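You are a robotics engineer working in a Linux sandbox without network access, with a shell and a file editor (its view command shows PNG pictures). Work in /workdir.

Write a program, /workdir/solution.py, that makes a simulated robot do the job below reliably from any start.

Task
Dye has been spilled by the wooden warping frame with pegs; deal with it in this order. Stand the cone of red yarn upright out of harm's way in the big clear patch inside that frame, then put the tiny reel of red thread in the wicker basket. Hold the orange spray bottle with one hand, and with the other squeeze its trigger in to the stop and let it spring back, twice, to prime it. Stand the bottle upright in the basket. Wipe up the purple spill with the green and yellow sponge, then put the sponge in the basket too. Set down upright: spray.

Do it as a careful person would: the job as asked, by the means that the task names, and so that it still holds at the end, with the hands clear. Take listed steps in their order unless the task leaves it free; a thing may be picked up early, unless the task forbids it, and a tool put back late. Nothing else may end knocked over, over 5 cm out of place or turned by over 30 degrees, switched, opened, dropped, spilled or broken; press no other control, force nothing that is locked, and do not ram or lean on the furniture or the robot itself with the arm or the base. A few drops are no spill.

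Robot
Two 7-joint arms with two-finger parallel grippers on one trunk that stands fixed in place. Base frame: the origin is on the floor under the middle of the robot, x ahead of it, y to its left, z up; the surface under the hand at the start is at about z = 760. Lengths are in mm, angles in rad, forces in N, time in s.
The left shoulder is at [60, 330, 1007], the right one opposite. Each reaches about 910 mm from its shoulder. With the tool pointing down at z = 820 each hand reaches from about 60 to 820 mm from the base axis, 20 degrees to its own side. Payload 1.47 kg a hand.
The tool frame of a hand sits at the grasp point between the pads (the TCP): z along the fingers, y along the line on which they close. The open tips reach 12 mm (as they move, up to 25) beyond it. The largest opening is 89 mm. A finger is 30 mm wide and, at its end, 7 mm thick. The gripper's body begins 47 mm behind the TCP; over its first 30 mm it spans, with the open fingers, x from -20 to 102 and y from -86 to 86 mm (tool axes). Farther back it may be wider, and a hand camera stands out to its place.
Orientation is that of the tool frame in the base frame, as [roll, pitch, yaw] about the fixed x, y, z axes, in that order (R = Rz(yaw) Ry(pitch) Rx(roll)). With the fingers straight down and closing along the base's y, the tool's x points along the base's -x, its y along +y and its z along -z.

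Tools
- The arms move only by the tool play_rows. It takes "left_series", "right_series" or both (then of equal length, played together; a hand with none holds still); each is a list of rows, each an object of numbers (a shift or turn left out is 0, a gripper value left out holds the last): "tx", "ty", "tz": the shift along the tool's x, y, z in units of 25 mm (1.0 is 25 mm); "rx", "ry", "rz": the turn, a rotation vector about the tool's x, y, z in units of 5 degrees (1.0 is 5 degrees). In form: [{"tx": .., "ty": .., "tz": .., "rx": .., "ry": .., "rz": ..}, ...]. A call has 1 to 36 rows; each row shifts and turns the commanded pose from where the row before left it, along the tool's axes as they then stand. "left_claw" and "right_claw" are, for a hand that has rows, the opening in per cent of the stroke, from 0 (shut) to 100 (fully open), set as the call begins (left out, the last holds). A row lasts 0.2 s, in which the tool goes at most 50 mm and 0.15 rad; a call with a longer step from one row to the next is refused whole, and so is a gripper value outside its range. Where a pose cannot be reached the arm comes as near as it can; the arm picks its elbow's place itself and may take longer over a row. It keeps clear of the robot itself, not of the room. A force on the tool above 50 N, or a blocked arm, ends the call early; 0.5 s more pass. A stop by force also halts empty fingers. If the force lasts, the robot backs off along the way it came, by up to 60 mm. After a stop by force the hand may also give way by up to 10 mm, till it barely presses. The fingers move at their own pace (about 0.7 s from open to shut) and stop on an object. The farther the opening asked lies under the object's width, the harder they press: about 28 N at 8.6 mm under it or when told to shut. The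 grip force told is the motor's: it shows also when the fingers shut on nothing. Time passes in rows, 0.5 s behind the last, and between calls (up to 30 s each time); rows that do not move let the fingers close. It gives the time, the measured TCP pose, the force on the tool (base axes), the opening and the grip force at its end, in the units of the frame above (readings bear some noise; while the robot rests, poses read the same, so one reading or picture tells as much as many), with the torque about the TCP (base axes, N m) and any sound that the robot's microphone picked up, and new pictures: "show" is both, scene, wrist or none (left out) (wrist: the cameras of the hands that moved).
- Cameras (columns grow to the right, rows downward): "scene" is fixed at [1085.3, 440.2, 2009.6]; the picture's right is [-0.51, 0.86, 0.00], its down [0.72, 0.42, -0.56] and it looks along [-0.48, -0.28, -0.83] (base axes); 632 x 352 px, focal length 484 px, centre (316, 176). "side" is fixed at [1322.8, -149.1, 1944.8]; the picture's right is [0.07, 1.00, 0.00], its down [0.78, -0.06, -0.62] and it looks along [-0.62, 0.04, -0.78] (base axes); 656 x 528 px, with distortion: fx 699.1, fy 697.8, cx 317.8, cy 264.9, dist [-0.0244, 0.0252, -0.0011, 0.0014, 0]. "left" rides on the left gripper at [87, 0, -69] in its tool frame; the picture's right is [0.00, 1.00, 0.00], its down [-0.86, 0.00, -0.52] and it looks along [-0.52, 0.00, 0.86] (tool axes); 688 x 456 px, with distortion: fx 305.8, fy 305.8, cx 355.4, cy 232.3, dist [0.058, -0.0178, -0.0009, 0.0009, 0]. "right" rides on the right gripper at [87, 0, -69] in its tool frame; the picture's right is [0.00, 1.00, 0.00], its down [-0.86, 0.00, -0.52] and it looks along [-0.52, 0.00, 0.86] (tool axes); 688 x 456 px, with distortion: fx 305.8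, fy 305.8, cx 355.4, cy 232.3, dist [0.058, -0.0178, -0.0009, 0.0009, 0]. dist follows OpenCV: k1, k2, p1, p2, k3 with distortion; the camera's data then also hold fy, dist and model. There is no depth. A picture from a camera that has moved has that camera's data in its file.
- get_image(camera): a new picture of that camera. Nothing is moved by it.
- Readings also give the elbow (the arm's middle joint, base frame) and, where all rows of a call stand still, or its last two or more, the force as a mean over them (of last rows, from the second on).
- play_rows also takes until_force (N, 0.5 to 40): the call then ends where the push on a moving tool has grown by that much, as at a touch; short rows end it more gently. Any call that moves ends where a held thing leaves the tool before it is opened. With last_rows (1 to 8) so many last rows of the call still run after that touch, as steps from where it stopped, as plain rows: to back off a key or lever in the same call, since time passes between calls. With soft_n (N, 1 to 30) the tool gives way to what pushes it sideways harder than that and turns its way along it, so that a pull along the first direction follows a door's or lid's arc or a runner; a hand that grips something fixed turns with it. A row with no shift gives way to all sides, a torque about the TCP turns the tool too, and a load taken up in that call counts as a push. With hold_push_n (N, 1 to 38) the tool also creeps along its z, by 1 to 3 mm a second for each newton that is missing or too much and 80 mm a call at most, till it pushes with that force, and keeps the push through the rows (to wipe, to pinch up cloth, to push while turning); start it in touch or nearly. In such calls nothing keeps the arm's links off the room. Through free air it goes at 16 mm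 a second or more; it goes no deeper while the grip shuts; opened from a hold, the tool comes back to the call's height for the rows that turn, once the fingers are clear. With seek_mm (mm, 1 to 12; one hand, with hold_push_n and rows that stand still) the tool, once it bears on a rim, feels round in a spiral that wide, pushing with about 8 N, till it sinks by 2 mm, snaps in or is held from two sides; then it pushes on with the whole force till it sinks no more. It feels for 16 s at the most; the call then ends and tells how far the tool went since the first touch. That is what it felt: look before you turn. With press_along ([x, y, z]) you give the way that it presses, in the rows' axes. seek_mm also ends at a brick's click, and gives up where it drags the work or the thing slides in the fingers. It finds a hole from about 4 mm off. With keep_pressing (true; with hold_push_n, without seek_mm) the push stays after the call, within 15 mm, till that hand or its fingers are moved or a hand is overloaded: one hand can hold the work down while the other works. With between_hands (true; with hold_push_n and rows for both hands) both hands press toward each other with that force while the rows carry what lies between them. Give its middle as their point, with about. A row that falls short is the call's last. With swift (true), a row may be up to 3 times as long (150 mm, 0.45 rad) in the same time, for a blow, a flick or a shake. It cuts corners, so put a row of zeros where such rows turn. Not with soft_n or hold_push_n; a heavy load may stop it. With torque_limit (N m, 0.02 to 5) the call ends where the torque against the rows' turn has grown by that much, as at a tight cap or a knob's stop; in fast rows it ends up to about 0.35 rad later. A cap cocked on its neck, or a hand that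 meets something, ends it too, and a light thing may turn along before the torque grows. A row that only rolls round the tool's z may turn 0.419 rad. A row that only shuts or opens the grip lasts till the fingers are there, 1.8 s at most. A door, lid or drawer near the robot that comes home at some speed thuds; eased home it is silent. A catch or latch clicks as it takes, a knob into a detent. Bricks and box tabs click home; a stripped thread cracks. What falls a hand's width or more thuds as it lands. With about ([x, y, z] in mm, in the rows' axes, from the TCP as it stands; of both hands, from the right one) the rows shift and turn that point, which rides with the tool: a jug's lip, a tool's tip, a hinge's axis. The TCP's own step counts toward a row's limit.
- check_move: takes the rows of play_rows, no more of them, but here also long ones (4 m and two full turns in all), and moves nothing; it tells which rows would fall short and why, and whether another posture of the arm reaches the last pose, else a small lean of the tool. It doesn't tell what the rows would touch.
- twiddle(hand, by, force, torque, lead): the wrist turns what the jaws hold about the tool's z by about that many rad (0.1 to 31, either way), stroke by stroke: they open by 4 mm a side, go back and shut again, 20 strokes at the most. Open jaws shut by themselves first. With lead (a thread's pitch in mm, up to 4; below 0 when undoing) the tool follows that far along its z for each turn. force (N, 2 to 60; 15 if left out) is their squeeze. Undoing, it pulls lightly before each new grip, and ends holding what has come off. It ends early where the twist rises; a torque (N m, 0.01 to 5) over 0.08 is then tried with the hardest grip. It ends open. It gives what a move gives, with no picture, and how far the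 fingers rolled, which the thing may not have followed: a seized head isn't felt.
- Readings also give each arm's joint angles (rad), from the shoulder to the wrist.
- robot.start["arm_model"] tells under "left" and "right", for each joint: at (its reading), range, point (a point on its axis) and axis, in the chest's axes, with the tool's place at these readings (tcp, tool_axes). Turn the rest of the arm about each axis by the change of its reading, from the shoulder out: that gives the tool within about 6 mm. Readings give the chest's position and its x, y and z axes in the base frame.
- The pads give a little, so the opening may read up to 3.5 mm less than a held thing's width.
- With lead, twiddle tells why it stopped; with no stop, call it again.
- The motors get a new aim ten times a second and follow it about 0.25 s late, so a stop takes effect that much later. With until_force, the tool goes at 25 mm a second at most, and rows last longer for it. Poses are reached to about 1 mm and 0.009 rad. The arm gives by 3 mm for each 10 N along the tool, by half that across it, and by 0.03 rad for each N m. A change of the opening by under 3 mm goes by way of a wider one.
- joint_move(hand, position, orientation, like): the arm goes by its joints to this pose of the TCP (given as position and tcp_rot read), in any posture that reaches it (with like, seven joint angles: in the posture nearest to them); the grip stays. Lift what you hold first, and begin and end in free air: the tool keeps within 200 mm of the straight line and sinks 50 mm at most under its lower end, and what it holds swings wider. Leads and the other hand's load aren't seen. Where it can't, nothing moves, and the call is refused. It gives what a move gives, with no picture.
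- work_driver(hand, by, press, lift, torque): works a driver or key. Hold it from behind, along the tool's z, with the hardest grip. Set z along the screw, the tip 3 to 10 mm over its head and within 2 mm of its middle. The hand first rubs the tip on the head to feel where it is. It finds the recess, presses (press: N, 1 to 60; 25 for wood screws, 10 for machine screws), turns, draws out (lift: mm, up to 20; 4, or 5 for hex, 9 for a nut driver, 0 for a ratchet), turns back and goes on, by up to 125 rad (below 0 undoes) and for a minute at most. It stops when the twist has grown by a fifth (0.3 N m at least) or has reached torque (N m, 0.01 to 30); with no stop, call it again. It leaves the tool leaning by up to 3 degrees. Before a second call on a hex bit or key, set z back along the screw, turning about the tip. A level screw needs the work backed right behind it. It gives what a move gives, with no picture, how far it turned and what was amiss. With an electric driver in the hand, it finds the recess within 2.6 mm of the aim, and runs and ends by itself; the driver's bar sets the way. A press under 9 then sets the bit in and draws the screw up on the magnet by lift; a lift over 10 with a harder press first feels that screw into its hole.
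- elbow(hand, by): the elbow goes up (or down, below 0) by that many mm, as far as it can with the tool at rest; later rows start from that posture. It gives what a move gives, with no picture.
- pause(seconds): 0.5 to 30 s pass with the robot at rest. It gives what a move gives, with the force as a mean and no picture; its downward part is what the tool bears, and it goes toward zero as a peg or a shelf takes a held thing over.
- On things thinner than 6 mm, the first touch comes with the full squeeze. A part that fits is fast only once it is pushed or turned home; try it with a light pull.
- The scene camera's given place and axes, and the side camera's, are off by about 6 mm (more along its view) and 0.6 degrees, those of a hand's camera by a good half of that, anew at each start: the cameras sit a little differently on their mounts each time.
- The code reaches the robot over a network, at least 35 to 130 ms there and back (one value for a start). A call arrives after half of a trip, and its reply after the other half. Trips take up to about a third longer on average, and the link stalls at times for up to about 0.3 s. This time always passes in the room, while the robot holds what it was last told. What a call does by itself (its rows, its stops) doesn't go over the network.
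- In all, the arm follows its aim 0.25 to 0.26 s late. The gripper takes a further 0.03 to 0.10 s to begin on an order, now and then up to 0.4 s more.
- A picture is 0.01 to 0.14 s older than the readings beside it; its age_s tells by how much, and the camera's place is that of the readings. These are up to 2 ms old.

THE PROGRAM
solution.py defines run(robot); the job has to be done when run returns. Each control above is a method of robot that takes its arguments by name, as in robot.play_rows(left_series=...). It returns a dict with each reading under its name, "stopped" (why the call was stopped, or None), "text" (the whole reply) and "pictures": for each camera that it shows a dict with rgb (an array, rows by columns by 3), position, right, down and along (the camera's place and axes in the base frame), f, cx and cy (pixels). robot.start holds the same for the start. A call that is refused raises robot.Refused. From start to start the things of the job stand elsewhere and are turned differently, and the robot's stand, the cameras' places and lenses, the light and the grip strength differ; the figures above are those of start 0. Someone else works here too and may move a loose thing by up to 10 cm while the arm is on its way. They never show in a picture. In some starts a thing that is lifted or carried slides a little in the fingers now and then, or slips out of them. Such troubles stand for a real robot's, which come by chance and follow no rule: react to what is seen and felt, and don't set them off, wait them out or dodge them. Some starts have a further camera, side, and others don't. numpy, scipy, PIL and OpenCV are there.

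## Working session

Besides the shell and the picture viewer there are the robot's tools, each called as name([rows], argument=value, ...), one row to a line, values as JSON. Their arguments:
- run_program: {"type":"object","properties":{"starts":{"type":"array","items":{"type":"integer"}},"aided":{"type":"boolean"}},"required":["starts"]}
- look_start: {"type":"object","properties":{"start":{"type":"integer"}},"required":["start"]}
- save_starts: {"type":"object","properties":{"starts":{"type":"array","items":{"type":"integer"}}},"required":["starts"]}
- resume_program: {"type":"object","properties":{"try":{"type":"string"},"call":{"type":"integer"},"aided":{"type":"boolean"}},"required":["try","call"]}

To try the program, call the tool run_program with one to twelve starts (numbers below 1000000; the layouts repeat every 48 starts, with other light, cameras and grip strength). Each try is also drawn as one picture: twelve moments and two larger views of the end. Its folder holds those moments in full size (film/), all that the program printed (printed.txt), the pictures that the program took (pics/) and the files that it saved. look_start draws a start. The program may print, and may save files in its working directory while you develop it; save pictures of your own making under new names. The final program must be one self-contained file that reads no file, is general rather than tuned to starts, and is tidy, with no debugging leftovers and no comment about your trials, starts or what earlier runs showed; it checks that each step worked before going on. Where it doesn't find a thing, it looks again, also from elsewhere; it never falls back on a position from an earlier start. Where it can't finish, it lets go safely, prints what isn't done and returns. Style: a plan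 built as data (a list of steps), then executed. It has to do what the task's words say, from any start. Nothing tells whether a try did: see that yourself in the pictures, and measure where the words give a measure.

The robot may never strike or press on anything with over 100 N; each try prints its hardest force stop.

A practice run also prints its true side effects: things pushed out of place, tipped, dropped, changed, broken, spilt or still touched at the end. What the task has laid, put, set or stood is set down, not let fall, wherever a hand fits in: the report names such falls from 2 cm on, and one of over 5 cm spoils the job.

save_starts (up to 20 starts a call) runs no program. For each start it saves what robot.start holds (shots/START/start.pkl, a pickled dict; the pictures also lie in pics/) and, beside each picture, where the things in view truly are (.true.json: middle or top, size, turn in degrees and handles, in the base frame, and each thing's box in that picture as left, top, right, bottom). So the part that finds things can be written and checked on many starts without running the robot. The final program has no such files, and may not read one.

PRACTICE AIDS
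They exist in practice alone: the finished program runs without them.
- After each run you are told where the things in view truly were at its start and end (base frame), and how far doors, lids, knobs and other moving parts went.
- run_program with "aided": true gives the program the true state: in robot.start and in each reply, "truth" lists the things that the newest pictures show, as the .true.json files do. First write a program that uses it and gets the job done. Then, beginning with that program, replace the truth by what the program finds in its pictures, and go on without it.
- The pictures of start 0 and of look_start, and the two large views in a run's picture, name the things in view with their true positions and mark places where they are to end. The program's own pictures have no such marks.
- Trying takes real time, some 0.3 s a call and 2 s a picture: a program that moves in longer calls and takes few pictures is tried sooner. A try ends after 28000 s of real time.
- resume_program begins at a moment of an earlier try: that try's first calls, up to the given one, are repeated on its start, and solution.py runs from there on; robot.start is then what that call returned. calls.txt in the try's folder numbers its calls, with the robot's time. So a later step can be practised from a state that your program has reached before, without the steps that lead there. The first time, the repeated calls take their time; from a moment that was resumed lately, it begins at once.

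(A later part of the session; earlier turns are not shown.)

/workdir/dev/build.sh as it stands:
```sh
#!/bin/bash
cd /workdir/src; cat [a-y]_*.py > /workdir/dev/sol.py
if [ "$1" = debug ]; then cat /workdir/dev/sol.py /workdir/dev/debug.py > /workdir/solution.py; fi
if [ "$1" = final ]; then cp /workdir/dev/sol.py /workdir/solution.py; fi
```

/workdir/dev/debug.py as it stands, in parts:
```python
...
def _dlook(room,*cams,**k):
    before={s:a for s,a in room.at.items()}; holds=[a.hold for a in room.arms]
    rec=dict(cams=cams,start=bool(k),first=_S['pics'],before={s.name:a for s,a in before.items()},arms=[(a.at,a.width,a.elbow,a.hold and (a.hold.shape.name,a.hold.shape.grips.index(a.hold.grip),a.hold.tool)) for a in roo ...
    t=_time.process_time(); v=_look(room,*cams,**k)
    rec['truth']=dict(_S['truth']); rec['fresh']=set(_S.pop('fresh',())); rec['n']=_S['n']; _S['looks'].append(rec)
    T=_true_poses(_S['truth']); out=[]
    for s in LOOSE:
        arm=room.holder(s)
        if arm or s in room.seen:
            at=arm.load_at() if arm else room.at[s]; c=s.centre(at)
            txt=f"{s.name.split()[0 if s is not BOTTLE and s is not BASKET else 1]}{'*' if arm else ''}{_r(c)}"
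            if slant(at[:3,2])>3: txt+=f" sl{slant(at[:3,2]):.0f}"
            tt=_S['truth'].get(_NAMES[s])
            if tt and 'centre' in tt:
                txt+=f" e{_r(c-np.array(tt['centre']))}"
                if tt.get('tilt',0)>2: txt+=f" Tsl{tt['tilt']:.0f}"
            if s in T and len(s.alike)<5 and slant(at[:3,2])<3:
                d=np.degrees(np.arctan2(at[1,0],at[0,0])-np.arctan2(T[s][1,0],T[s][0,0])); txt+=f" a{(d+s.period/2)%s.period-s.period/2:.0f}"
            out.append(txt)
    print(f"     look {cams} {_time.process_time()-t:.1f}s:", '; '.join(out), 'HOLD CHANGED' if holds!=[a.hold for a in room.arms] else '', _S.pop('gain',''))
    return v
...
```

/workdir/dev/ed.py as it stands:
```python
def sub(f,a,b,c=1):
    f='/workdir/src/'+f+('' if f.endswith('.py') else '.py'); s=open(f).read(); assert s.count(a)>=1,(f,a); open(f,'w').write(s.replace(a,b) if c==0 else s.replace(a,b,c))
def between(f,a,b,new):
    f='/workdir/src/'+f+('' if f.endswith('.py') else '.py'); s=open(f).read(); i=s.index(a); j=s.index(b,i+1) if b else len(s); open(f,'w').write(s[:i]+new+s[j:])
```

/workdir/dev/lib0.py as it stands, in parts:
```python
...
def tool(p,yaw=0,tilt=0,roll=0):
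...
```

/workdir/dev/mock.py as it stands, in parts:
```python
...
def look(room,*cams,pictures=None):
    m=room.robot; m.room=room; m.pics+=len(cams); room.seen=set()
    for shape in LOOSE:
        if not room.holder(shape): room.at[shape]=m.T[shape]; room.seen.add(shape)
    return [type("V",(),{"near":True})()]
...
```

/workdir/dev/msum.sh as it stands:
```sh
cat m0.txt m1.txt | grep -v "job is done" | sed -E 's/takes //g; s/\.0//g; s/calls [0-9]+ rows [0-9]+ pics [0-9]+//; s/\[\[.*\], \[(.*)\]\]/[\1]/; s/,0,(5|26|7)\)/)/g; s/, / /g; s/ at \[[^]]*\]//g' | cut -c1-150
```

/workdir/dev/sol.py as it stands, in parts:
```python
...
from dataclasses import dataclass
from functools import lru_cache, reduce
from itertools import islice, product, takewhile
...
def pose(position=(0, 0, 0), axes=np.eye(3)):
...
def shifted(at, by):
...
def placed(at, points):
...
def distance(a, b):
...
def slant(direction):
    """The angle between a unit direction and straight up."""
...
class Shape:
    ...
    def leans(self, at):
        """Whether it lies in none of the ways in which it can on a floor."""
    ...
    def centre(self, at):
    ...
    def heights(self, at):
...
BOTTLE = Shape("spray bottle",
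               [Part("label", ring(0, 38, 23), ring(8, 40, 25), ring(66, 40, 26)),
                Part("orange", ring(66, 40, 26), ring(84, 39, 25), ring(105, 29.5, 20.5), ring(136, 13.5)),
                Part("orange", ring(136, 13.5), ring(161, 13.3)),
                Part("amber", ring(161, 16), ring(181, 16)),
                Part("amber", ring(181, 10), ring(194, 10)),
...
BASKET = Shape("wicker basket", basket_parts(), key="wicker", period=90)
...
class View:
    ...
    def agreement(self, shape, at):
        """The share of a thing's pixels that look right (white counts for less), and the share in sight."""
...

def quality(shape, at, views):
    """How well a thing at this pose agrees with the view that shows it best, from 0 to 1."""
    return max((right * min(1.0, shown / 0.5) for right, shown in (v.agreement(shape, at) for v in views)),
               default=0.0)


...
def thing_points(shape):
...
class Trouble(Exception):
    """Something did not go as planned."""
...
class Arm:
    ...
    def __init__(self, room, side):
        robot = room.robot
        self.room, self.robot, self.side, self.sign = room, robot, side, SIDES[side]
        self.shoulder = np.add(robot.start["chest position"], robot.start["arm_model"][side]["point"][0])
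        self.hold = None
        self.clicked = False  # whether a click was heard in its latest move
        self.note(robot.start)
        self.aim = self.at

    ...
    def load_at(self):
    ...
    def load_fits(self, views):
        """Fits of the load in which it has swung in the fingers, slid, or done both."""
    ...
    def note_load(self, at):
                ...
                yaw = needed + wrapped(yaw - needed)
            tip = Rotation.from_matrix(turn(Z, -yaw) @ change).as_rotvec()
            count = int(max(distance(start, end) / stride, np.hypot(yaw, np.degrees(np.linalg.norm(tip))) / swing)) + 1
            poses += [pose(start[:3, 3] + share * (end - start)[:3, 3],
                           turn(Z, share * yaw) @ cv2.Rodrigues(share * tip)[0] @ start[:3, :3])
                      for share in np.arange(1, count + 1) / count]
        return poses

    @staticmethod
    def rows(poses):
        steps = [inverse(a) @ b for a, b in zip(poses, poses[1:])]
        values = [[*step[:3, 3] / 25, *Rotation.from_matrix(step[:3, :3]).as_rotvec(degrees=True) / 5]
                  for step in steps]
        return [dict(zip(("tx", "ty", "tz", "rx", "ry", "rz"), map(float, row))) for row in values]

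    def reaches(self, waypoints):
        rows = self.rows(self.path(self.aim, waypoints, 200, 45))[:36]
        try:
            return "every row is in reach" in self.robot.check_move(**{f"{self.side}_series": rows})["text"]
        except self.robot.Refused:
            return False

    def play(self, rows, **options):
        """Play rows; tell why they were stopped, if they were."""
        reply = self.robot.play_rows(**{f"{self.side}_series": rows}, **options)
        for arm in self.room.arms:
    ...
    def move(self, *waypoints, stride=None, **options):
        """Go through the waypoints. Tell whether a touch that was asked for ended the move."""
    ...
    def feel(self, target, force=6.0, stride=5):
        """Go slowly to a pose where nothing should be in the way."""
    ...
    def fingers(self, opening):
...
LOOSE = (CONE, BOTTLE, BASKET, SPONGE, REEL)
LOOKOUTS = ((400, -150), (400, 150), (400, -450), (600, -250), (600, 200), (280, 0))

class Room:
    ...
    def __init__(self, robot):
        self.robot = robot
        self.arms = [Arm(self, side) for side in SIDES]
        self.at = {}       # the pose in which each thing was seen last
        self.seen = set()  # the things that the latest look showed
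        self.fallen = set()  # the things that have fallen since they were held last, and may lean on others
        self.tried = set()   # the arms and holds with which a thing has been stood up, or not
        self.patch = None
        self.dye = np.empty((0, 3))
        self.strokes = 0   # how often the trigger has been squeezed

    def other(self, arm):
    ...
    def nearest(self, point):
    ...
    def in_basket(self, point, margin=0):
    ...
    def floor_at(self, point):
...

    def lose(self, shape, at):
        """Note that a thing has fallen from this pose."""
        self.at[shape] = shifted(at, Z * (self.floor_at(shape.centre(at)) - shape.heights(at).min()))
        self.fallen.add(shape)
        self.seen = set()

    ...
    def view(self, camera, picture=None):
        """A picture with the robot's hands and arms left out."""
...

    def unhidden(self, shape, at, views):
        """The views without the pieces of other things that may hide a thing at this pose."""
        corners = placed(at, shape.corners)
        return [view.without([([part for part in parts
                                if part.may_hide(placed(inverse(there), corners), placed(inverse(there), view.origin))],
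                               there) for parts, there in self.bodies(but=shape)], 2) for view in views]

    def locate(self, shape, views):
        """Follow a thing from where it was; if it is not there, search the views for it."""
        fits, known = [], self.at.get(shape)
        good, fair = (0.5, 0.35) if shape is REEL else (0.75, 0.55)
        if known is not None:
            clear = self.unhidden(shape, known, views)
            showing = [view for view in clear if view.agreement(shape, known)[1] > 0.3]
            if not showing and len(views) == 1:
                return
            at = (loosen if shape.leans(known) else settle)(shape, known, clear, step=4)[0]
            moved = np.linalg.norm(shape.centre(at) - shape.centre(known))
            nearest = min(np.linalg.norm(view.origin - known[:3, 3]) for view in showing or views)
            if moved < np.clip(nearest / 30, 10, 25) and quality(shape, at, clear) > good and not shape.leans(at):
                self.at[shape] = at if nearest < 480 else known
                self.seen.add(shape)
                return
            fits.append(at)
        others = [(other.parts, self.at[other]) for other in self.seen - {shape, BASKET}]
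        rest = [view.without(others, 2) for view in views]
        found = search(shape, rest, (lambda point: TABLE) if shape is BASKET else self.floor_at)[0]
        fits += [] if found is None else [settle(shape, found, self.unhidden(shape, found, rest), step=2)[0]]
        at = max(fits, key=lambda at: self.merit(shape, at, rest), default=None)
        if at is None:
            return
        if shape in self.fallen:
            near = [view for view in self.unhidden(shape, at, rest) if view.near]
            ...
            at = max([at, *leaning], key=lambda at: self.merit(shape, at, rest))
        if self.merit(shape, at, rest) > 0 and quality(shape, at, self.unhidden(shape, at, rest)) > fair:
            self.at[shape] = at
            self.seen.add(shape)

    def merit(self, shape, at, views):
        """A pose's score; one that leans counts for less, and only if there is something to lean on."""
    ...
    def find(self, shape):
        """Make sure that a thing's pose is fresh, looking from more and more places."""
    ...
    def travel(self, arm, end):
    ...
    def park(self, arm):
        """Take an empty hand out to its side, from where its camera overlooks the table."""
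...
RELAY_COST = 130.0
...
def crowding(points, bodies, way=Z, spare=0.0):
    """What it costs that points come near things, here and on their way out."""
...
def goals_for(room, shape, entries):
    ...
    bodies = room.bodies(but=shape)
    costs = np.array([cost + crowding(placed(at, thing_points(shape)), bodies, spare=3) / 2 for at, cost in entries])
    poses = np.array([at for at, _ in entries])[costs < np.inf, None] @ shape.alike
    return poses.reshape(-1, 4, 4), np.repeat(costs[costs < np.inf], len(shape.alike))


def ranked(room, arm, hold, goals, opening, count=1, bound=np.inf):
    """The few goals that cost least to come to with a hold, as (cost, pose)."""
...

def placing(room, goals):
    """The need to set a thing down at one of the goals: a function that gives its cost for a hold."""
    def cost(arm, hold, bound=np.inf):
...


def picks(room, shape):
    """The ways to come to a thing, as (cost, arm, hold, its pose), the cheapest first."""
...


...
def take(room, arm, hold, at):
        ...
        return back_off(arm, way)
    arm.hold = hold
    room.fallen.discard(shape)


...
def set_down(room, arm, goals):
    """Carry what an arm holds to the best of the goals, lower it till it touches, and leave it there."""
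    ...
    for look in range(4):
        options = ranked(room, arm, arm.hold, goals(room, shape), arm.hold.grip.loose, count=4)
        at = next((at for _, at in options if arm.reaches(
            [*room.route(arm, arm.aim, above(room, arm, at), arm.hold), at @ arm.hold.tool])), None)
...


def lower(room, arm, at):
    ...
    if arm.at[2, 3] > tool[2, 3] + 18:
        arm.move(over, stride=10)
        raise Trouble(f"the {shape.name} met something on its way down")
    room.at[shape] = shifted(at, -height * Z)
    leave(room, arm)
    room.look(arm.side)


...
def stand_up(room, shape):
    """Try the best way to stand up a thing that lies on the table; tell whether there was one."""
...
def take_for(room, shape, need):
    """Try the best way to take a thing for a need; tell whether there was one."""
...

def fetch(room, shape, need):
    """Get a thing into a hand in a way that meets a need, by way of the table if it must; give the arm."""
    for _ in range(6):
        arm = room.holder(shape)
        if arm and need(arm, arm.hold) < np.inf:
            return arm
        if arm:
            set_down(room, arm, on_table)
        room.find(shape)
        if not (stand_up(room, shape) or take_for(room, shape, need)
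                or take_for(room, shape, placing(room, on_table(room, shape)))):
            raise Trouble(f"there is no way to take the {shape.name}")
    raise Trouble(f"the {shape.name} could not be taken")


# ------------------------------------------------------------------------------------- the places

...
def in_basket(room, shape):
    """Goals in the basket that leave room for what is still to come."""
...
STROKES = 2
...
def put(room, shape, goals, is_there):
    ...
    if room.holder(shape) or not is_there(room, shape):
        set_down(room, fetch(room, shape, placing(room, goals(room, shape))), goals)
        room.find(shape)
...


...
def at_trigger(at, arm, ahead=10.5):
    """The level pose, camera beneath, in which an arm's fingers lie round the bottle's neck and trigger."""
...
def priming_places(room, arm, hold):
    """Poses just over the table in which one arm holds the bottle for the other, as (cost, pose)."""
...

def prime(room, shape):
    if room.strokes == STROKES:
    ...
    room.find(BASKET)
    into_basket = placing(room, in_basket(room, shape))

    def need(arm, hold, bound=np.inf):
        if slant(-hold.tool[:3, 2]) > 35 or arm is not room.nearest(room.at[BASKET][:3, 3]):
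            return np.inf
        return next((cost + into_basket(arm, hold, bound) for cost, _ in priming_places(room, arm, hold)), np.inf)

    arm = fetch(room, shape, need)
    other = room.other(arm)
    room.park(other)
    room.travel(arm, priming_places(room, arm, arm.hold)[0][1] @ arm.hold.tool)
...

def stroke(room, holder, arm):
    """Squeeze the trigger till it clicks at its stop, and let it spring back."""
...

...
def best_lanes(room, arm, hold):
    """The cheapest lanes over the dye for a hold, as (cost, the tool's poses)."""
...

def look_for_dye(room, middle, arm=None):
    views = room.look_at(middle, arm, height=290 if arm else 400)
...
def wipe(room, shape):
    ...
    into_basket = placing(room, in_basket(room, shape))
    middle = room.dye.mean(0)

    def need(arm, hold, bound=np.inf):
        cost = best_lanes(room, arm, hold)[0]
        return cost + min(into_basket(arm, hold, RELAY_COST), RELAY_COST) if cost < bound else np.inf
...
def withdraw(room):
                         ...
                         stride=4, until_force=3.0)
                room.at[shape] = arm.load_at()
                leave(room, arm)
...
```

```bash
cd /workdir/dev; cat > e8.py <<'E'
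from ed import *
# hold refits only on clear evidence
between('g_room','    @staticmethod\n    def check_hold','    def unhidden','''    @staticmethod
    def check_hold(arm, view):
        """Follow a thing that has clearly moved in the fingers, by the simplest change that fits."""
        shape, fits = arm.hold.shape, arm.load_fits([view])
        now, score = max(zip(fits, (1, 1, 0.95)), key=lambda entry: entry[0][1] * entry[1])[0]
        gain = score - view.score(shape, arm.load_at())
        if gain > max(0.2 * score, 2500) and quality(shape, now, [view]) > 0.6:
            arm.note_load(now)

''')
# range-aware estimates
sub('g_room','''        self.seen = set()  # the things that the latest look showed
''','''        self.range = {}    # how far away the camera was that gave this pose
        self.seen = set()  # the things that the latest look showed
''')
sub('g_room','''        self.patch = None
''','''        self.blocked = []    # the goals on the way to which something was met
        self.patch = None
''')
sub('g_room','''        self.at[shape] = shifted(at, Z * (self.floor_at(shape.centre(at)) - shape.heights(at).min()))
        self.fallen.add(shape)
''','''        self.drop(shape, at, np.inf)
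        self.fallen.add(shape)
''')
sub('g_room','''    def lose(self''','''    def drop(self, shape, at, as_if_from=CLOSE):
        """Note that a thing now rests on the floor under this pose."""
        self.at[shape] = shifted(at, Z * (self.floor_at(shape.centre(at)) - shape.heights(at).min()))
        self.range[shape] = as_if_from

    def lose(self''')
sub('g_room','''LOOKOUTS =''','''CLOSE = 380.0  # from this near, a hand's camera places things well enough to grip them
LOOKOUTS =''')
sub('g_room','''            nearest = min(np.linalg.norm(view.origin - known[:3, 3]) for view in showing or views)
            if moved < np.clip(nearest / 30, 10, 25) and quality(shape, at, clear) > good and not shape.leans(at):
                self.at[shape] = at if nearest < 480 else known
                self.seen.add(shape)
                return
''','''            away = view_range(shape, known, clear)
            if moved < np.clip(away / 30, 10, 45) and quality(shape, at, clear) > good and not shape.leans(at):
                if away < max(self.range[shape], CLOSE):
                    self.at[shape], self.range[shape] = at, away
                self.seen.add(shape)
                return
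''')
sub('g_room','''            showing = [view for view in clear if view.agreement(shape, known)[1] > 0.3]
            if not showing and len(views) == 1:
                return
''','''            if len(views) == 1 and view_range(shape, known, clear) == np.inf:
                return
''')
sub('g_room','''        if self.merit(shape, at, rest) > 0 and quality(shape, at, self.unhidden(shape, at, rest)) > fair:
            self.at[shape] = at
''','''        clear = self.unhidden(shape, at, rest)
        if self.merit(shape, at, rest) > 0 and quality(shape, at, clear) > fair:
            self.at[shape], self.range[shape] = at, view_range(shape, at, clear)
''')
sub('c_vision','''def quality(shape''','''def view_range(shape, at, views):
    """How far a thing at this pose is from the nearest camera that has it in sight."""
    return min((np.linalg.norm(view.origin - at[:3, 3]) for view in views if view.agreement(shape, at)[1] > 0.3),
               default=np.inf)


def quality(shape''')
sub('h_carry','''    room.at[shape] = shifted(at, -height * Z)
''','''    room.drop(shape, at)
''')
sub('j_plan','room.at[shape] = arm.load_at()','room.drop(shape, arm.load_at())')
# blocked goals
sub('h_carry','''        arm.move(over, stride=10)
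        raise Trouble(f"the {shape.name} met''','''        room.blocked.append(at)
        arm.snags += 1
        arm.move(over, stride=10)
        raise Trouble(f"the {shape.name} met''')
sub('h_carry','''    costs = np.array([cost + crowding(placed(at, thing_points(shape)), bodies, spare=3) / 2 for at, cost in entries])
''','''    costs = np.array([cost + crowding(placed(at, thing_points(shape)), bodies, spare=3) / 2
                      + 60 * sum(distance(at, other) < 6 for other in room.blocked) for at, cost in entries])
''')
sub('h_carry','''    arm.hold = hold
''','''    arm.hold, arm.snags = hold, 0
''')
sub('f_arm','''        self.clicked = False''','''        self.snags = 0        # how often its load has met something on the way down
        self.clicked = False''')
# fresh needs
between('h_carry','def placing','def picks','''def placing(goals, room, shape):
    """The need to set a thing down at one of some goals: a function that gives its cost for a hold."""
    poses = goals(room, shape)

    def cost(arm, hold, bound=np.inf):
        return next((cost for cost, _ in ranked(room, arm, hold, poses, hold.grip.loose, bound=bound)), np.inf)
    return cost


''')
between('h_carry','def fetch',None,'''def fetch(room, shape, need):
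    """Get a thing into a hand in a way that meets a need, by way of the table if it must; give the arm."""
    for _ in range(6):
        arm = room.holder(shape)
        if arm and arm.snags < 2 and need(room, shape)(arm, arm.hold) < np.inf:
            return arm
        if arm:
            set_down(room, arm, on_table)
        room.find(shape)
        if not (stand_up(room, shape) or take_for(room, shape, need(room, shape))
                or take_for(room, shape, placing(on_table, room, shape))):
            raise Trouble(f"there is no way to take the {shape.name}")
    raise Trouble(f"the {shape.name} could not be taken")


''')
sub('i_steps','placing(room, goals(room, shape))','partial(placing, goals)')
sub('a_head','import lru_cache, reduce','import lru_cache, partial, reduce')
between('i_steps','def prime(','def stroke','''def priming(room, shape):
    """The need to hold the bottle for the other hand, and to stand it in the basket afterwards."""
    into_basket = placing(in_basket, room, shape)

    def cost(arm, hold, bound=np.inf):
        if slant(-hold.tool[:3, 2]) > 35 or arm is not room.nearest(room.at[BASKET][:3, 3]):
            return np.inf
        return next((cost + into_basket(arm, hold, bound) for cost, _ in priming_places(room, arm, hold)), np.inf)
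    return cost


def prime(room, shape):
    if room.strokes == STROKES:
        return
    room.find(BASKET)
    holder = fetch(room, shape, priming)
    arm = room.other(holder)
    room.park(arm)
    room.travel(holder, priming_places(room, holder, holder.hold)[0][1] @ holder.hold.tool)
    arm.fingers(89)
    ready = at_trigger(holder.load_at(), arm, 14) @ pose(-90 * Z)
    arm.move(shifted(ready, Z * (arm.aim[2, 3] - ready[2, 3])), ready)
    try:
        if not sight(room, holder, arm):
            raise Trouble("the bottle is not where the hand should hold it")
        at = holder.load_at()
        arm.move(at_trigger(at, arm, 14) @ pose(-60 * Z), stride=15)
        arm.feel(at_trigger(at, arm, 14))
        arm.move(at_trigger(at, arm), stride=3)
        while room.strokes < STROKES:
            stroke(room, holder, arm)
    finally:
        arm.fingers(89)
        arm.move(ready, stride=12)
        if holder.hold:
            sight(room, holder, arm)
        arm.move(shifted(ready, 200 * Z))
        room.park(arm)


def sight(room, holder, arm):
    """See from the side how the bottle sits in the holder's fingers; tell whether it was to be seen."""
    views = [room.view(arm.side)]
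    at = holder.load_fits(views)[-1][0]
    if seen := quality(BOTTLE, at, views) > 0.3:
        holder.note_load(at)
    return seen


''')
sub('i_steps','''    into_basket = placing(room, in_basket(room, shape))
    middle = room.dye.mean(0)

    def need(arm, hold, bound=np.inf):
        cost = best_lanes(room, arm, hold)[0]
        return cost + min(into_basket(arm, hold, RELAY_COST), RELAY_COST) if cost < bound else np.inf

    for _ in range(4):
        arm = fetch(room, shape, need)
''','''    middle = room.dye.mean(0)
    for _ in range(4):
        arm = fetch(room, shape, wiping)
''')
sub('i_steps','''def look_for_dye''','''def wiping(room, shape):
    """The need to wipe with the sponge, and if it can be to put it in the basket with the same hold."""
    into_basket = placing(in_basket, room, shape)

    def cost(arm, hold, bound=np.inf):
        first = best_lanes(room, arm, hold)[0]
        return first + min(into_basket(arm, hold, RELAY_COST), RELAY_COST) if first < bound else np.inf
    return cost


def look_for_dye''')
# keep to the goal that the hand has come for
sub('h_carry','''        options = ranked(room, arm, arm.hold, goals(room, shape), arm.hold.grip.loose, count=4)
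''','''        poses, costs = goals(room, shape)
        detour = np.linalg.norm((poses - arm.load_at())[:, :2] * (15, 15, 15, 0.3), axis=(1, 2))
        options = ranked(room, arm, arm.hold, (poses, costs + detour * (1 if look else 0.2)), arm.hold.grip.loose, 4)
''')
E
python3 e8.py; sed -i 's/room.at\[shape\]=m.T\[shape\]; room.seen/room.at[shape]=m.T[shape]; room.range[shape]=300; room.seen/' mock.py; sed -i 's/    r.at={SH\[k\]:v for k,v in rec\[.before.\].items()}/&; r.range={k:rec.get("range",{}).get(k.name,400) for k in r.at}/' replay.py; sed -i "s/rec=dict(cams=cams,/rec=dict(range={s.name:a for s,a in room.range.items()},cams=cams,/" debug.py
./build.sh debug; cp m0.txt m0_old.txt; cp m1.txt m1_old.txt; (python3 mock.py 0 24 > m0.txt 2>&1 &  python3 mock.py 24 48 > m1.txt 2>&1; wait); bash msum.sh | grep -vE "^[0-9]+ [0-9]+s  [lr] cone.[0-9]+. [lr] reel.[0-9]+. (r spra.[0-9]+. )?l spra.[0-9]+. [lr] spon[^ ]* \["; bash msum.sh | wc -l
```

```text
1 16s  l cone(40) l reel(20) r spra(0) l spra(10) r spon(30,15,25) l spon(0,0,25) [21 -21 8]
3 20s  l cone(40) l reel(20) r spra(10) l spra(10) r spon(0,0,16) l spon(0,-15,25) [-16 16 8]
5 15s  l cone(20) l reel(20) l spra(15,0,17) l spra(10) l spon(0,0,25) [-14 -20 14]
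7 18s  l cone(40) r reel(30) r spra(10) l spra(20) r spon(0,0,16) l spon(0,0,25) [21 21 8]
8 17s  l cone(40) r reel(30) r spra(10) l spra(10) r spon(0,0,16) l spon(0,0,25) [21 21 8]
9 18s  l cone(40) l reel(20) r spra(10) l spra(10) r spon(10,0,16) l spon(0,0,25) [-18 12 14]
11 20s  l cone(40) l reel(20) r spra(10) l spra(20) r spon(10,0,16) l spon(0,0,25) [21 21 8]
17 19s  l cone(40) l reel(20) r spra(10) l spra(20) r spon(10,0,16) l spon(0,0,25) [-18 12 14]
19 16s  l cone(40) l reel(40) l spra(30) r spon(10,0,16) l spon(0,0,25) [21 -21 8]
28 20s  l cone(40) r reel(40) r spra(10) l spra(20) r spon(10,0,16) l spon(0,0,25) [21 21 8]
29 19s  r cone(40) l reel(20) r spra(10) l spra(10) r spon(0,0,16) l spon(0,-15,25) [16 16 8]
32 17s  l cone(40) l reel(20) r spra(0) l spra(20) r spon(10,0,16) l spon(0,-15,25) [-16 -16 8]
36 16s  l cone(40) l reel(20) l spra(30) r spon(10,0,16) l spon(0,0,25) [-21 21 8]
38 14s  l cone(20) r reel(10) l reel(20) l spra(0) l spon(0,0,25) [-21 -21 8]
48
```

run_program(starts=[16,18,25,26,27,28,29,30,31,32,33,34], aided=true)

```text
start 16: the program ran to its end; ended at 296 s after 156 calls; force stops 0; side effects: none; picture: runs/021_start16/film.png
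truly, at the start (base frame, mm): small yarn cone middle [437.0, 72.0, 847.0], turned -44.0 degrees; space inside the warping board top [750.0, 120.0, 760.0], turned -90.0 degrees; thread spool middle [354.0, -259.0, 781.0], turned 12.0 degrees; wicker basket middle [399.0, 277.0, 805.0], turned -51.0 degrees; stain remover spray middle [437.0, -234.0, 872.0], turned 125.0 degrees; stain remover spray trigger middle [454.0, -259.0, 940.0], turned to -0.0 degrees (shut 0.0, open 20.0); basket top [399.0, 277.0, 768.0], turned -51.0 degrees; sponge middle [310.0, 28.0, 776.0]; taut yarn hank middle [626.0, 0.0, 813.0], turned -90.0 degrees
truly, at the end (base frame, mm): small yarn cone middle [731.0, 107.0, 847.0], turned -59.0 degrees; space inside the warping board top [750.0, 120.0, 760.0], turned -90.0 degrees; thread spool middle [390.0, 222.0, 789.0], turned -71.0 degrees; wicker basket middle [399.0, 277.0, 805.0], turned -51.0 degrees; stain remover spray middle [348.0, 272.0, 880.0], turned 84.0 degrees; stain remover spray trigger middle [345.0, 242.0, 948.0], turned to -0.0 degrees (shut 0.0, open 20.0); basket top [399.0, 277.0, 768.0], turned -51.0 degrees; sponge middle [422.0, 272.0, 784.0]
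truly, parts that move: stain remover spray trigger turns from 0 (shut) to 20 (open) degrees: -0 at the start, -0 to 20 on the way, -0 at the end
----------------------------------------------------------------------------------------------------------------------------------------------------------------------------------------------------------------------------------------------------------------------------------------------------------------------------------------------------------------------------------------------------------------------------------------------------------------------------------------------------------------------------------------------------------------------------------------------------------------------------------------------------------------------------------------------------------------------------------------------------------------------------------------------------------------------------------------------------------------------------------------------------------------------------------------------------------------------------------------------------------------------------------------------------------------------------------------------------------------------------------------------------------------------------------------------------------------------------------------------------------------------------------------------------------------------------------------------------------------------------------------------------------------------------------------------------------------------------------------------------------------------------------------------------------------------------------------------------------------------------------------------------------------------------------------------------------------------------------------------------------------------------------------------------------------------------------------------------------------------------------------------------------------------------------------------------------------------------------------------------------------------------------------------------------------------------------------------------------------------------------------------------------------------------------------------------------------------------------------------------------------------------------------------------------------------------------------------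-------------------------------------------------------------------------------------------------------------------------------------------------------------------------------------------------------------------------------
#156 The job is done.

start 18: the program ran to its end; ended at 326 s after 189 calls; force stops 0; side effects: none; picture: runs/021_start18/film.png
truly, at the start (base frame, mm): small yarn cone middle [299.0, -125.0, 847.0], turned 88.0 degrees; space inside the warping board top [700.0, 70.0, 760.0], turned -90.0 degrees; thread spool middle [250.0, 84.0, 781.0], turned 152.0 degrees; wicker basket middle [369.0, 255.0, 805.0], turned -85.0 degrees; stain remover spray middle [455.0, -231.0, 872.0], turned 56.0 degrees; stain remover spray trigger middle [438.0, -257.0, 940.0], turned to -0.0 degrees (shut 0.0, open 20.0); basket top [369.0, 255.0, 768.0], turned -85.0 degrees; sponge middle [326.0, -2.0, 776.0]; taut yarn hank middle [576.0, -50.0, 813.0], turned -90.0 degrees
truly, at the end (base frame, mm): small yarn cone middle [687.0, 59.0, 848.0], turned 118.0 degrees; space inside the warping board top [700.0, 70.0, 760.0], turned -90.0 degrees; thread spool middle [327.0, 207.0, 789.0], turned -101.0 degrees; wicker basket middle [369.0, 255.0, 805.0], turned -85.0 degrees; stain remover spray middle [344.0, 296.0, 880.0], turned -131.0 degrees; stain remover spray trigger middle [364.0, 319.0, 948.0], turned to -0.0 degrees (shut 0.0, open 20.0); basket top [369.0, 255.0, 768.0], turned -85.0 degrees; sponge middle [390.0, 237.0, 784.0]
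truly, parts that move: stain remover spray trigger turns from 0 (shut) to 20 (open) degrees: -0 at the start, -0 to 20 on the way, -0 at the end; yarn scale tare button slides from 0 (shut) to 2 (open) mm: -0 at the start, -0 to -0 on the way, -0 at the end
-----------------------------------------------------------------------------------------------------------------------------------------------------------------------------------------------------------------------------------------------------------------------------------------------------------------------------------------------------------------------------------------------------------------------------------------------------------------------------------------------------------------------------------------------------------------------------------------------------------------------------------------------------------------------------------------------------------------------------------------------------------------------------------------------------------------------------------------------------------------------------------------------------------------------------------------------------------------------------------------------------------------------------------------------------------------------------------------------------------------------------------------------------------------------------------------------------------------------------------------------------------------------------------------------------------------------------------------------------------------------------------------------------------------------------------------------------------------------------------------------------------------------------------------------------------------------------------------------------------------------------------------------------------------------------------------------------------------------------------------------------------------------------------------------------------------------------------------------------------------------------------------------------------------------------------------------------------------------------------------------------------------------------------------------------------------------------------------------------------------------------------------------------------------------------------------------------------------------------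------------------------------------------------------------------------------------------------------------------------------------------------------------------------------------------------------------------------------------------------------------------------------------------------------------------------------------------------
#189 The job is done.

start 25: the program ran to its end; ended at 149 s after 90 calls; force stops 0; side effects: sponge was laid on the spill, not wiped over it; picture: runs/021_start25/film.png
truly, at the start (base frame, mm): small yarn cone middle [513.0, -41.0, 847.0], turned 87.0 degrees; space inside the warping board top [800.0, 20.0, 760.0], turned -90.0 degrees; thread spool middle [386.0, -330.0, 781.0], turned 112.0 degrees; wicker basket middle [468.0, 138.0, 805.0], turned 102.0 degrees; stain remover spray middle [506.0, -583.0, 872.0], turned 156.0 degrees; stain remover spray trigger middle [534.0, -596.0, 940.0], turned to -0.0 degrees (shut 0.0, open 20.0); basket top [468.0, 138.0, 768.0], turned 102.0 degrees; sponge middle [397.0, -98.0, 776.0]; taut yarn hank middle [676.0, -100.0, 813.0], turned -90.0 degrees
truly, at the end (base frame, mm): small yarn cone middle [800.0, 19.0, 847.0], turned 103.0 degrees; space inside the warping board top [800.0, 20.0, 760.0], turned -90.0 degrees; thread spool middle [495.0, 183.0, 789.0], turned 66.0 degrees; wicker basket middle [468.0, 138.0, 805.0], turned 102.0 degrees; stain remover spray middle [506.0, -583.0, 872.0], turned 156.0 degrees; stain remover spray trigger middle [534.0, -596.0, 940.0], turned to -0.0 degrees (shut 0.0, open 20.0); basket top [468.0, 138.0, 768.0], turned 102.0 degrees; sponge middle [397.0, -98.0, 776.0]
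truly, parts that move: stain remover spray trigger turns from 0 (shut) to 20 (open) degrees: -0 at the start, -0 to -0 on the way, -0 at the end
-----------------------------------------------------------------------------------------------------------------------------------------------------------------------------------------------------------------------------------------------------------------------------------------------------------------------------------------------------------------------------------------------------------------------------------------------------------------------------------------------------------------------------------------------------------------------------------------------------------------------------------------------------------------------------------------------------------------------------------------------------------------------------------------------------------------------------------------------------------------------------------------------------------------------------------------------------------------------------------------------------------------------------------------------------------------------------------------------------------------------------------------------------------------------------------------------------------------------------------------------------------------------------------------------------------------------------------------------------------------------------------------------------------------------------------------------------------------------------------------------------------------------------------------------------------------------------------------------------------------------------------------------------------------------------------------------------------------------------------------------------------------------------------------------------------------------------------------------------------------------------------------------------------------------------------------------------------------------------------------------------------------------------------------------------------------------------------------------------------------------------------------
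#20 the cone of red yarn slid in the fingers | #26 the cone of red yarn slipped out of the fingers | #69 cm | #75 the right arm fell short | #77 the right arm fell short | #79 the right arm fell short | #81 the right arm fell short | #83 the right arm fell short | #85 the right arm fell short | #88 the right arm fell short | #90 put the reel of red thread in the basket; prime the spray bottle; stand the spray bottle in the basket; wipe u

start 26: the program ran to its end; ended at 405 s after 239 calls; force stops 0; side effects: none; picture: runs/021_start26/film.png
truly, at the start (base frame, mm): small yarn cone middle [401.0, 105.0, 847.0], turned -21.0 degrees; space inside the warping board top [700.0, 120.0, 760.0], turned -90.0 degrees; thread spool middle [266.0, -147.0, 781.0], turned 36.0 degrees; wicker basket middle [313.0, 276.0, 805.0], turned 96.0 degrees; stain remover spray middle [249.0, -289.0, 872.0], turned 68.0 degrees; stain remover spray trigger middle [237.0, -317.0, 940.0], turned to -0.0 degrees (shut 0.0, open 20.0); basket top [313.0, 276.0, 768.0], turned 96.0 degrees; sponge middle [253.0, 9.0, 776.0]; taut yarn hank middle [576.0, 0.0, 813.0], turned -90.0 degrees
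truly, at the end (base frame, mm): small yarn cone middle [696.0, 98.0, 847.0], turned 38.0 degrees; space inside the warping board top [700.0, 120.0, 760.0], turned -90.0 degrees; thread spool middle [359.0, 242.0, 789.0], turned 42.0 degrees; wicker basket middle [313.0, 276.0, 805.0], turned 96.0 degrees; stain remover spray middle [293.0, 230.0, 880.0], turned 141.0 degrees; stain remover spray trigger middle [316.0, 211.0, 948.0], turned to -0.0 degrees (shut 0.0, open 20.0); basket top [313.0, 276.0, 768.0], turned 96.0 degrees; sponge middle [327.0, 298.0, 784.0]; yarn scale tare button middle [544.0, 755.0, 781.0], slid to -0.0 (shut 0.0, open 2.0)
truly, parts that move: stain remover spray trigger turns from 0 (shut) to 20 (open) degrees: -0 at the start, -0 to 20 on the way, -0 at the end; yarn scale tare button slides from 0 (shut) to 2 (open) mm: -0 at the start, -0 to -0 on the way, -0 at the end
-----------------------------------------------------------------------------------------------------------------------------------------------------------------------------------------------------------------------------------------------------------------------------------------------------------------------------------------------------------------------------------------------------------------------------------------------------------------------------------------------------------------------------------------------------------------------------------------------------------------------------------------------------------------------------------------------------------------------------------------------------------------------------------------------------------------------------------------------------------------------------------------------------------------------------------------------------------------------------------------------------------------------------------------------------------------------------------------------------------------------------------------------------------------------------------------------------------------------------------------------------------------------------------------------------------------------------------------------------------------------------------------------------------------------------------------------------------------------------------------------------------------------------------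---------------------------------------------------------------------------------------------------------------------------------------------------------------------------------------------------------------------------------------------------------------------------------------------------------------------------------------------------------------------------------------------------------------------------------------------------------------------------------------------------------------------------------------------------------------------------------------------------------------------------------------------------------------------------------------------------------------------------------------------------------------------------------------------------
#183 the left arm fell short | #192 the left arm fell short | #201 the left arm fell short | #210 the left arm fell short | #219 the left arm fell short | #228 the left arm fell short | #237 the left arm fell short | #239 see that all is still in place

start 27: the program ran to its end; ended at 325 s after 176 calls; force stops 0; side effects: none; picture: runs/021_start27/film.png
truly, at the start (base frame, mm): small yarn cone middle [305.0, -114.0, 847.0], turned 126.0 degrees; space inside the warping board top [750.0, 70.0, 760.0], turned -90.0 degrees; thread spool middle [487.0, -214.0, 781.0], turned -152.0 degrees; wicker basket middle [379.0, 201.0, 805.0], turned -99.0 degrees; stain remover spray middle [315.0, -260.0, 872.0], turned -154.0 degrees; stain remover spray trigger middle [342.0, -246.0, 940.0], turned to -0.0 degrees (shut 0.0, open 20.0); basket top [379.0, 201.0, 768.0], turned -99.0 degrees; sponge middle [324.0, 16.0, 776.0]; taut yarn hank middle [626.0, -50.0, 813.0],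 turned -90.0 degrees
truly, at the end (base frame, mm): small yarn cone middle [753.0, 50.0, 847.0], turned 141.0 degrees; space inside the warping board top [750.0, 70.0, 760.0], turned -90.0 degrees; thread spool middle [420.0, 240.0, 789.0], turned 122.0 degrees; wicker basket middle [379.0, 201.0, 805.0], turned -99.0 degrees; stain remover spray middle [356.0, 245.0, 880.0], turned -145.0 degrees; stain remover spray trigger middle [381.0, 263.0, 948.0], turned to -0.0 degrees (shut 0.0, open 20.0); basket top [379.0, 201.0, 768.0], turned -99.0 degrees; sponge middle [394.0, 182.0, 784.0]; yarn scale tare button middle [594.0, 705.0, 781.0], slid to -0.0 (shut 0.0, open 2.0)
truly, parts that move: stain remover spray trigger turns from 0 (shut) to 20 (open) degrees: -0 at the start, -0 to 20 on the way, -0 at the end; yarn scale tare button slides from 0 (shut) to 2 (open) mm: -0 at the start, -0 to -0 on the way, -0 at the end
---------------------------------------------------------------------------------------------------------------------------------------------------------------------------------------------------------------------------------------------------------------------------------------------------------------------------------------------------------------------------------------------------------------------------------------------------------------------------------------------------------------------------------------------------------------------------------------------------------------------------------------------------------------------------------------------------------------------------------------------------------------------------------------------------------------------------------------------------------------------------------------------------------------------------------------------------------------------------------------------------------------------------------------------------------------------------------------------------------------------------------------------------------------------------------------------------------------------------------------------------------------------------------------------------------------------------------------------------------------------------------------------------------------------------------------------------------------------------------------------------------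--------------------------------------------------------------------------------------------------------------------------------------------------------------------------------------------------------------------------------------------------------------------------------------------------------------------------------------------------------------------------------------------------------------------------------------------------------------------------------------------------------------------------------------------------------------------------------------------------------------------------------------------------------------------------------------------------------------------------------------------------------------------------------------------------------------------------------------------------------------------------------------------------------------------------------------------------------------------------------------------------------------------------------------------------------------------
#176 The job is done.

start 28: the program ran to its end; ended at 362 s after 204 calls; force stops 0; side effects: none; picture: runs/021_start28/film.png
truly, at the start (base frame, mm): small yarn cone middle [536.0, 3.0, 847.0], turned 111.0 degrees; space inside the warping board top [800.0, 70.0, 760.0], turned -90.0 degrees; thread spool middle [395.0, -329.0, 781.0], turned -141.0 degrees; wicker basket middle [437.0, 239.0, 805.0], turned -131.0 degrees; stain remover spray middle [465.0, -232.0, 872.0], turned -111.0 degrees; stain remover spray trigger middle [476.0, -203.0, 940.0], turned to -0.0 degrees (shut 0.0, open 20.0); basket top [437.0, 239.0, 768.0], turned -131.0 degrees; sponge middle [362.0, 5.0, 776.0]; taut yarn hank middle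 [676.0, -50.0, 813.0], turned -90.0 degrees
truly, at the end (base frame, mm): small yarn cone middle [797.0, 57.0, 847.0], turned 125.0 degrees; space inside the warping board top [800.0, 70.0, 760.0], turned -90.0 degrees; thread spool middle [487.0, 242.0, 789.0], turned 136.0 degrees; wicker basket middle [437.0, 239.0, 805.0], turned -131.0 degrees; stain remover spray middle [448.0, 186.0, 880.0], turned -179.0 degrees; stain remover spray trigger middle [479.0, 187.0, 948.0], turned to -0.0 degrees (shut 0.0, open 20.0); basket top [437.0, 239.0, 768.0], turned -131.0 degrees; sponge middle [444.0, 260.0, 787.0]
truly, parts that move: stain remover spray trigger turns from 0 (shut) to 20 (open) degrees: -0 at the start, -0 to 20 on the way, -0 at the end
-----------------------------------------------------------------------------------------------------------------------------------------------------------------------------------------------------------------------------------------------------------------------------------------------------------------------------------------------------------------------------------------------------------------------------------------------------------------------------------------------------------------------------------------------------------------------------------------------------------------------------------------------------------------------------------------------------------------------------------------------------------------------------------------------------------------------------------------------------------------------------------------------------------------------------------------------------------------------------------------------------------------------------------------------------------------------------------------------------------------------------------------------------------------------------------------------------------------------------------------------------------------------------------------------------------------------------------------------------------------------------------------------------------------------------------------------------------------------------------------------------------------------------------------------------------------------------------------------------------------------------------------------------------------------------------------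-----------------------------------------------------------------------------------------------------------------------------------------------------------------------------------------------------------------------------------------------------------------------------------------------------------------------------------------------------------------------------------------------------------------------------------------------------------------------------------------------------------------------------------------------------------------------------------------------------------------------------------------------------------------------------------------------------------------------------------------------------------------------------------------------------------------------------------------------------
#76 the right arm fell short | #204 The job is done.

start 29: the program ran to its end; ended at 636 s after 401 calls; force stops 0; side effects: none; picture: runs/021_start29/film.png
truly, at the start (base frame, mm): small yarn cone middle [528.0, -15.0, 847.0], turned -104.0 degrees; space inside the warping board top [800.0, 20.0, 760.0], turned -90.0 degrees; thread spool middle [369.0, -80.0, 781.0], turned -138.0 degrees; wicker basket middle [444.0, 177.0, 805.0], turned 7.0 degrees; stain remover spray middle [456.0, -540.0, 872.0], turned 147.0 degrees; stain remover spray trigger middle [482.0, -556.0, 940.0], turned to -0.0 degrees (shut 0.0, open 20.0); basket top [444.0, 177.0, 768.0], turned 7.0 degrees; sponge middle [425.0, -271.0, 776.0]
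truly, at the end (base frame, mm): small yarn cone middle [791.0, -11.0, 847.0], turned -105.0 degrees; space inside the warping board top [800.0, 20.0, 760.0], turned -90.0 degrees; thread spool middle [491.0, 141.0, 789.0], turned -116.0 degrees; wicker basket middle [444.0, 177.0, 805.0], turned 7.0 degrees; stain remover spray middle [424.0, 132.0, 880.0], turned 145.0 degrees; stain remover spray trigger middle [449.0, 114.0, 948.0], turned to -0.0 degrees (shut 0.0, open 20.0); basket top [444.0, 177.0, 768.0], turned 7.0 degrees; sponge middle [478.0, -39.0, 776.0]; taut yarn hank middle [676.0, -100.0, 813.0], turned -90.0 degrees; yarn snippet middle [787.0, 5.0, 762.0]; yarn end middle [806.0, 7.0, 770.0]; yarn end middle [812.0, 32.0, 769.0]; yarn end middle [874.0, -13.0, 769.0]; warping board middle [900.0, -101.0, 833.0], turned -90.0 degrees
truly, parts that move: stain remover spray trigger turns from 0 (shut) to 20 (open) degrees: -0 at the start, -0 to 20 on the way, -0 at the end
----------------------------------------------------------------------------------------------------------------------------------------------------------------------------------------------------------------------------------------------------------------------------------------------------------------------------------------------------------------------------------------------------------------------------------------------------------------------------------------------------------------------------------------------------------------------------------------------------------------------------------------------------------------------------------------------------------------------------------------------------------------------------------------------------------------------------------------------------------------------------------------------------------------------------------------------------------------------------------------------------------------------------------------------------------------------------------------------------------------------------------------------------------------------------------------------------------------------------------------------------------------------------------------------------------------------------------------------------------------------------------------------------------------------------------------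--------------------------------------------------------------------------------------------------------------------------------------------------------------------------------------------------------------------------------------------------------------------------------------------------------------------------------------------------------------------------------------------------------------------------------------------------------------------------------------------------------------------------------------------------------------------------------------------------------------------------------------------------------------------------------------------------------------------------------------------------------------------------------------------------------------------------------------------------------------------------------------------------------------------------------------------------------------------------------------------------
#284 the sponge could not be taken | #401 CRASH RuntimeError('too many calls') call:1655 <play:764 <move:799 <feel:814 <take:1120 <take_for:1281 <fetch:

start 30: the program ran to its end; ended at 931 s after 401 calls; force stops 0; side effects: sponge was laid on the spill, not wiped over it; picture: runs/021_start30/film.png
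truly, at the start (base frame, mm): small yarn cone middle [470.0, 3.0, 847.0], turned 38.0 degrees; space inside the warping board top [750.0, 20.0, 760.0], turned -90.0 degrees; thread spool middle [456.0, -244.0, 781.0], turned 144.0 degrees; wicker basket middle [353.0, 203.0, 805.0], turned 175.0 degrees; stain remover spray middle [485.0, -532.0, 872.0], turned 131.0 degrees; stain remover spray trigger middle [505.0, -555.0, 940.0], turned to -0.0 degrees (shut 0.0, open 20.0); basket top [353.0, 203.0, 768.0], turned 175.0 degrees; sponge middle [385.0, -247.0, 776.0]; taut yarn hank middle [626.0, -100.0, 813.0], turned -90.0 degrees
truly, at the end (base frame, mm): small yarn cone middle [729.0, 4.0, 847.0], turned 52.0 degrees; space inside the warping board top [750.0, 20.0, 760.0], turned -90.0 degrees; thread spool middle [456.0, -244.0, 781.0], turned 144.0 degrees; wicker basket middle [353.0, 203.0, 805.0], turned 175.0 degrees; stain remover spray middle [485.0, -532.0, 872.0], turned 131.0 degrees; stain remover spray trigger middle [505.0, -555.0, 940.0], turned to -0.0 degrees (shut 0.0, open 20.0); basket top [353.0, 203.0, 768.0], turned 175.0 degrees; sponge middle [385.0, -247.0, 776.0]; taut yarn hank middle [626.0, -100.0, 813.0], turned -90.0 degrees; yarn cone middle [836.0, -221.0, 847.0], turned -90.0 degrees
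truly, parts that move: stain remover spray trigger turns from 0 (shut) to 20 (open) degrees: -0 at the start, -0 to -0 on the way, -0 at the end
---------------------------------------------------------------------------------------------------------------------------------------------------------------------------------------------------------------------------------------------------------------------------------------------------------------------------------------------------------------------------------------------------------------------------------------------------------------------------------------------------------------------------------------------------------------------------------------------------------------------------------------------------------------------------------------------------------------------------------------------------------------------------------------------------------------------------------------------------------------------------------------------------------------------------------------------------------------------------------------------------------------------------------------------------------------------------------------------------------------------------------------------------------------------------------------------------------------------------------------------------------------------------------------------------------------------------------------------------------------------------------------------------------------------------------------------------------------------------------------------------------------------------------------------------------------------------------------------------------------------------------------------------------------------------------------------------------------------------------------------------------------------------------------------------------------------------------------------------------------------------------------------------------------------------------------------------------------------------------------------------------------------------------------------------------------------------------------------------------------------------------------------------------------------------------------------------------------------------------------------------------------------------
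#112 the reel of red thread could not be taken | #198 the reel of red thread could not be taken | #284 the reel of red thread could not be taken | #370 the reel of red thread could not be taken | #401 CRASH RuntimeError('too many calls') call:1655 <play:764 <move:799 <back_off:1130 <take:1112 <take_for:1281 <f

start 31: the program ran to its end; ended at 294 s after 155 calls; force stops 0; side effects: none; picture: runs/021_start31/film.png
truly, at the start (base frame, mm): small yarn cone middle [423.0, 42.0, 847.0], turned 41.0 degrees; space inside the warping board top [700.0, 70.0, 760.0], turned -90.0 degrees; thread spool middle [231.0, 68.0, 781.0], turned -54.0 degrees; wicker basket middle [325.0, 258.0, 805.0], turned 28.0 degrees; stain remover spray middle [286.0, -226.0, 872.0], turned 30.0 degrees; stain remover spray trigger middle [259.0, -242.0, 940.0], turned to -0.0 degrees (shut 0.0, open 20.0); basket top [325.0, 258.0, 768.0], turned 28.0 degrees; sponge middle [291.0, -63.0, 776.0]; taut yarn hank middle [576.0, -50.0, 813.0], turned -90.0 degrees
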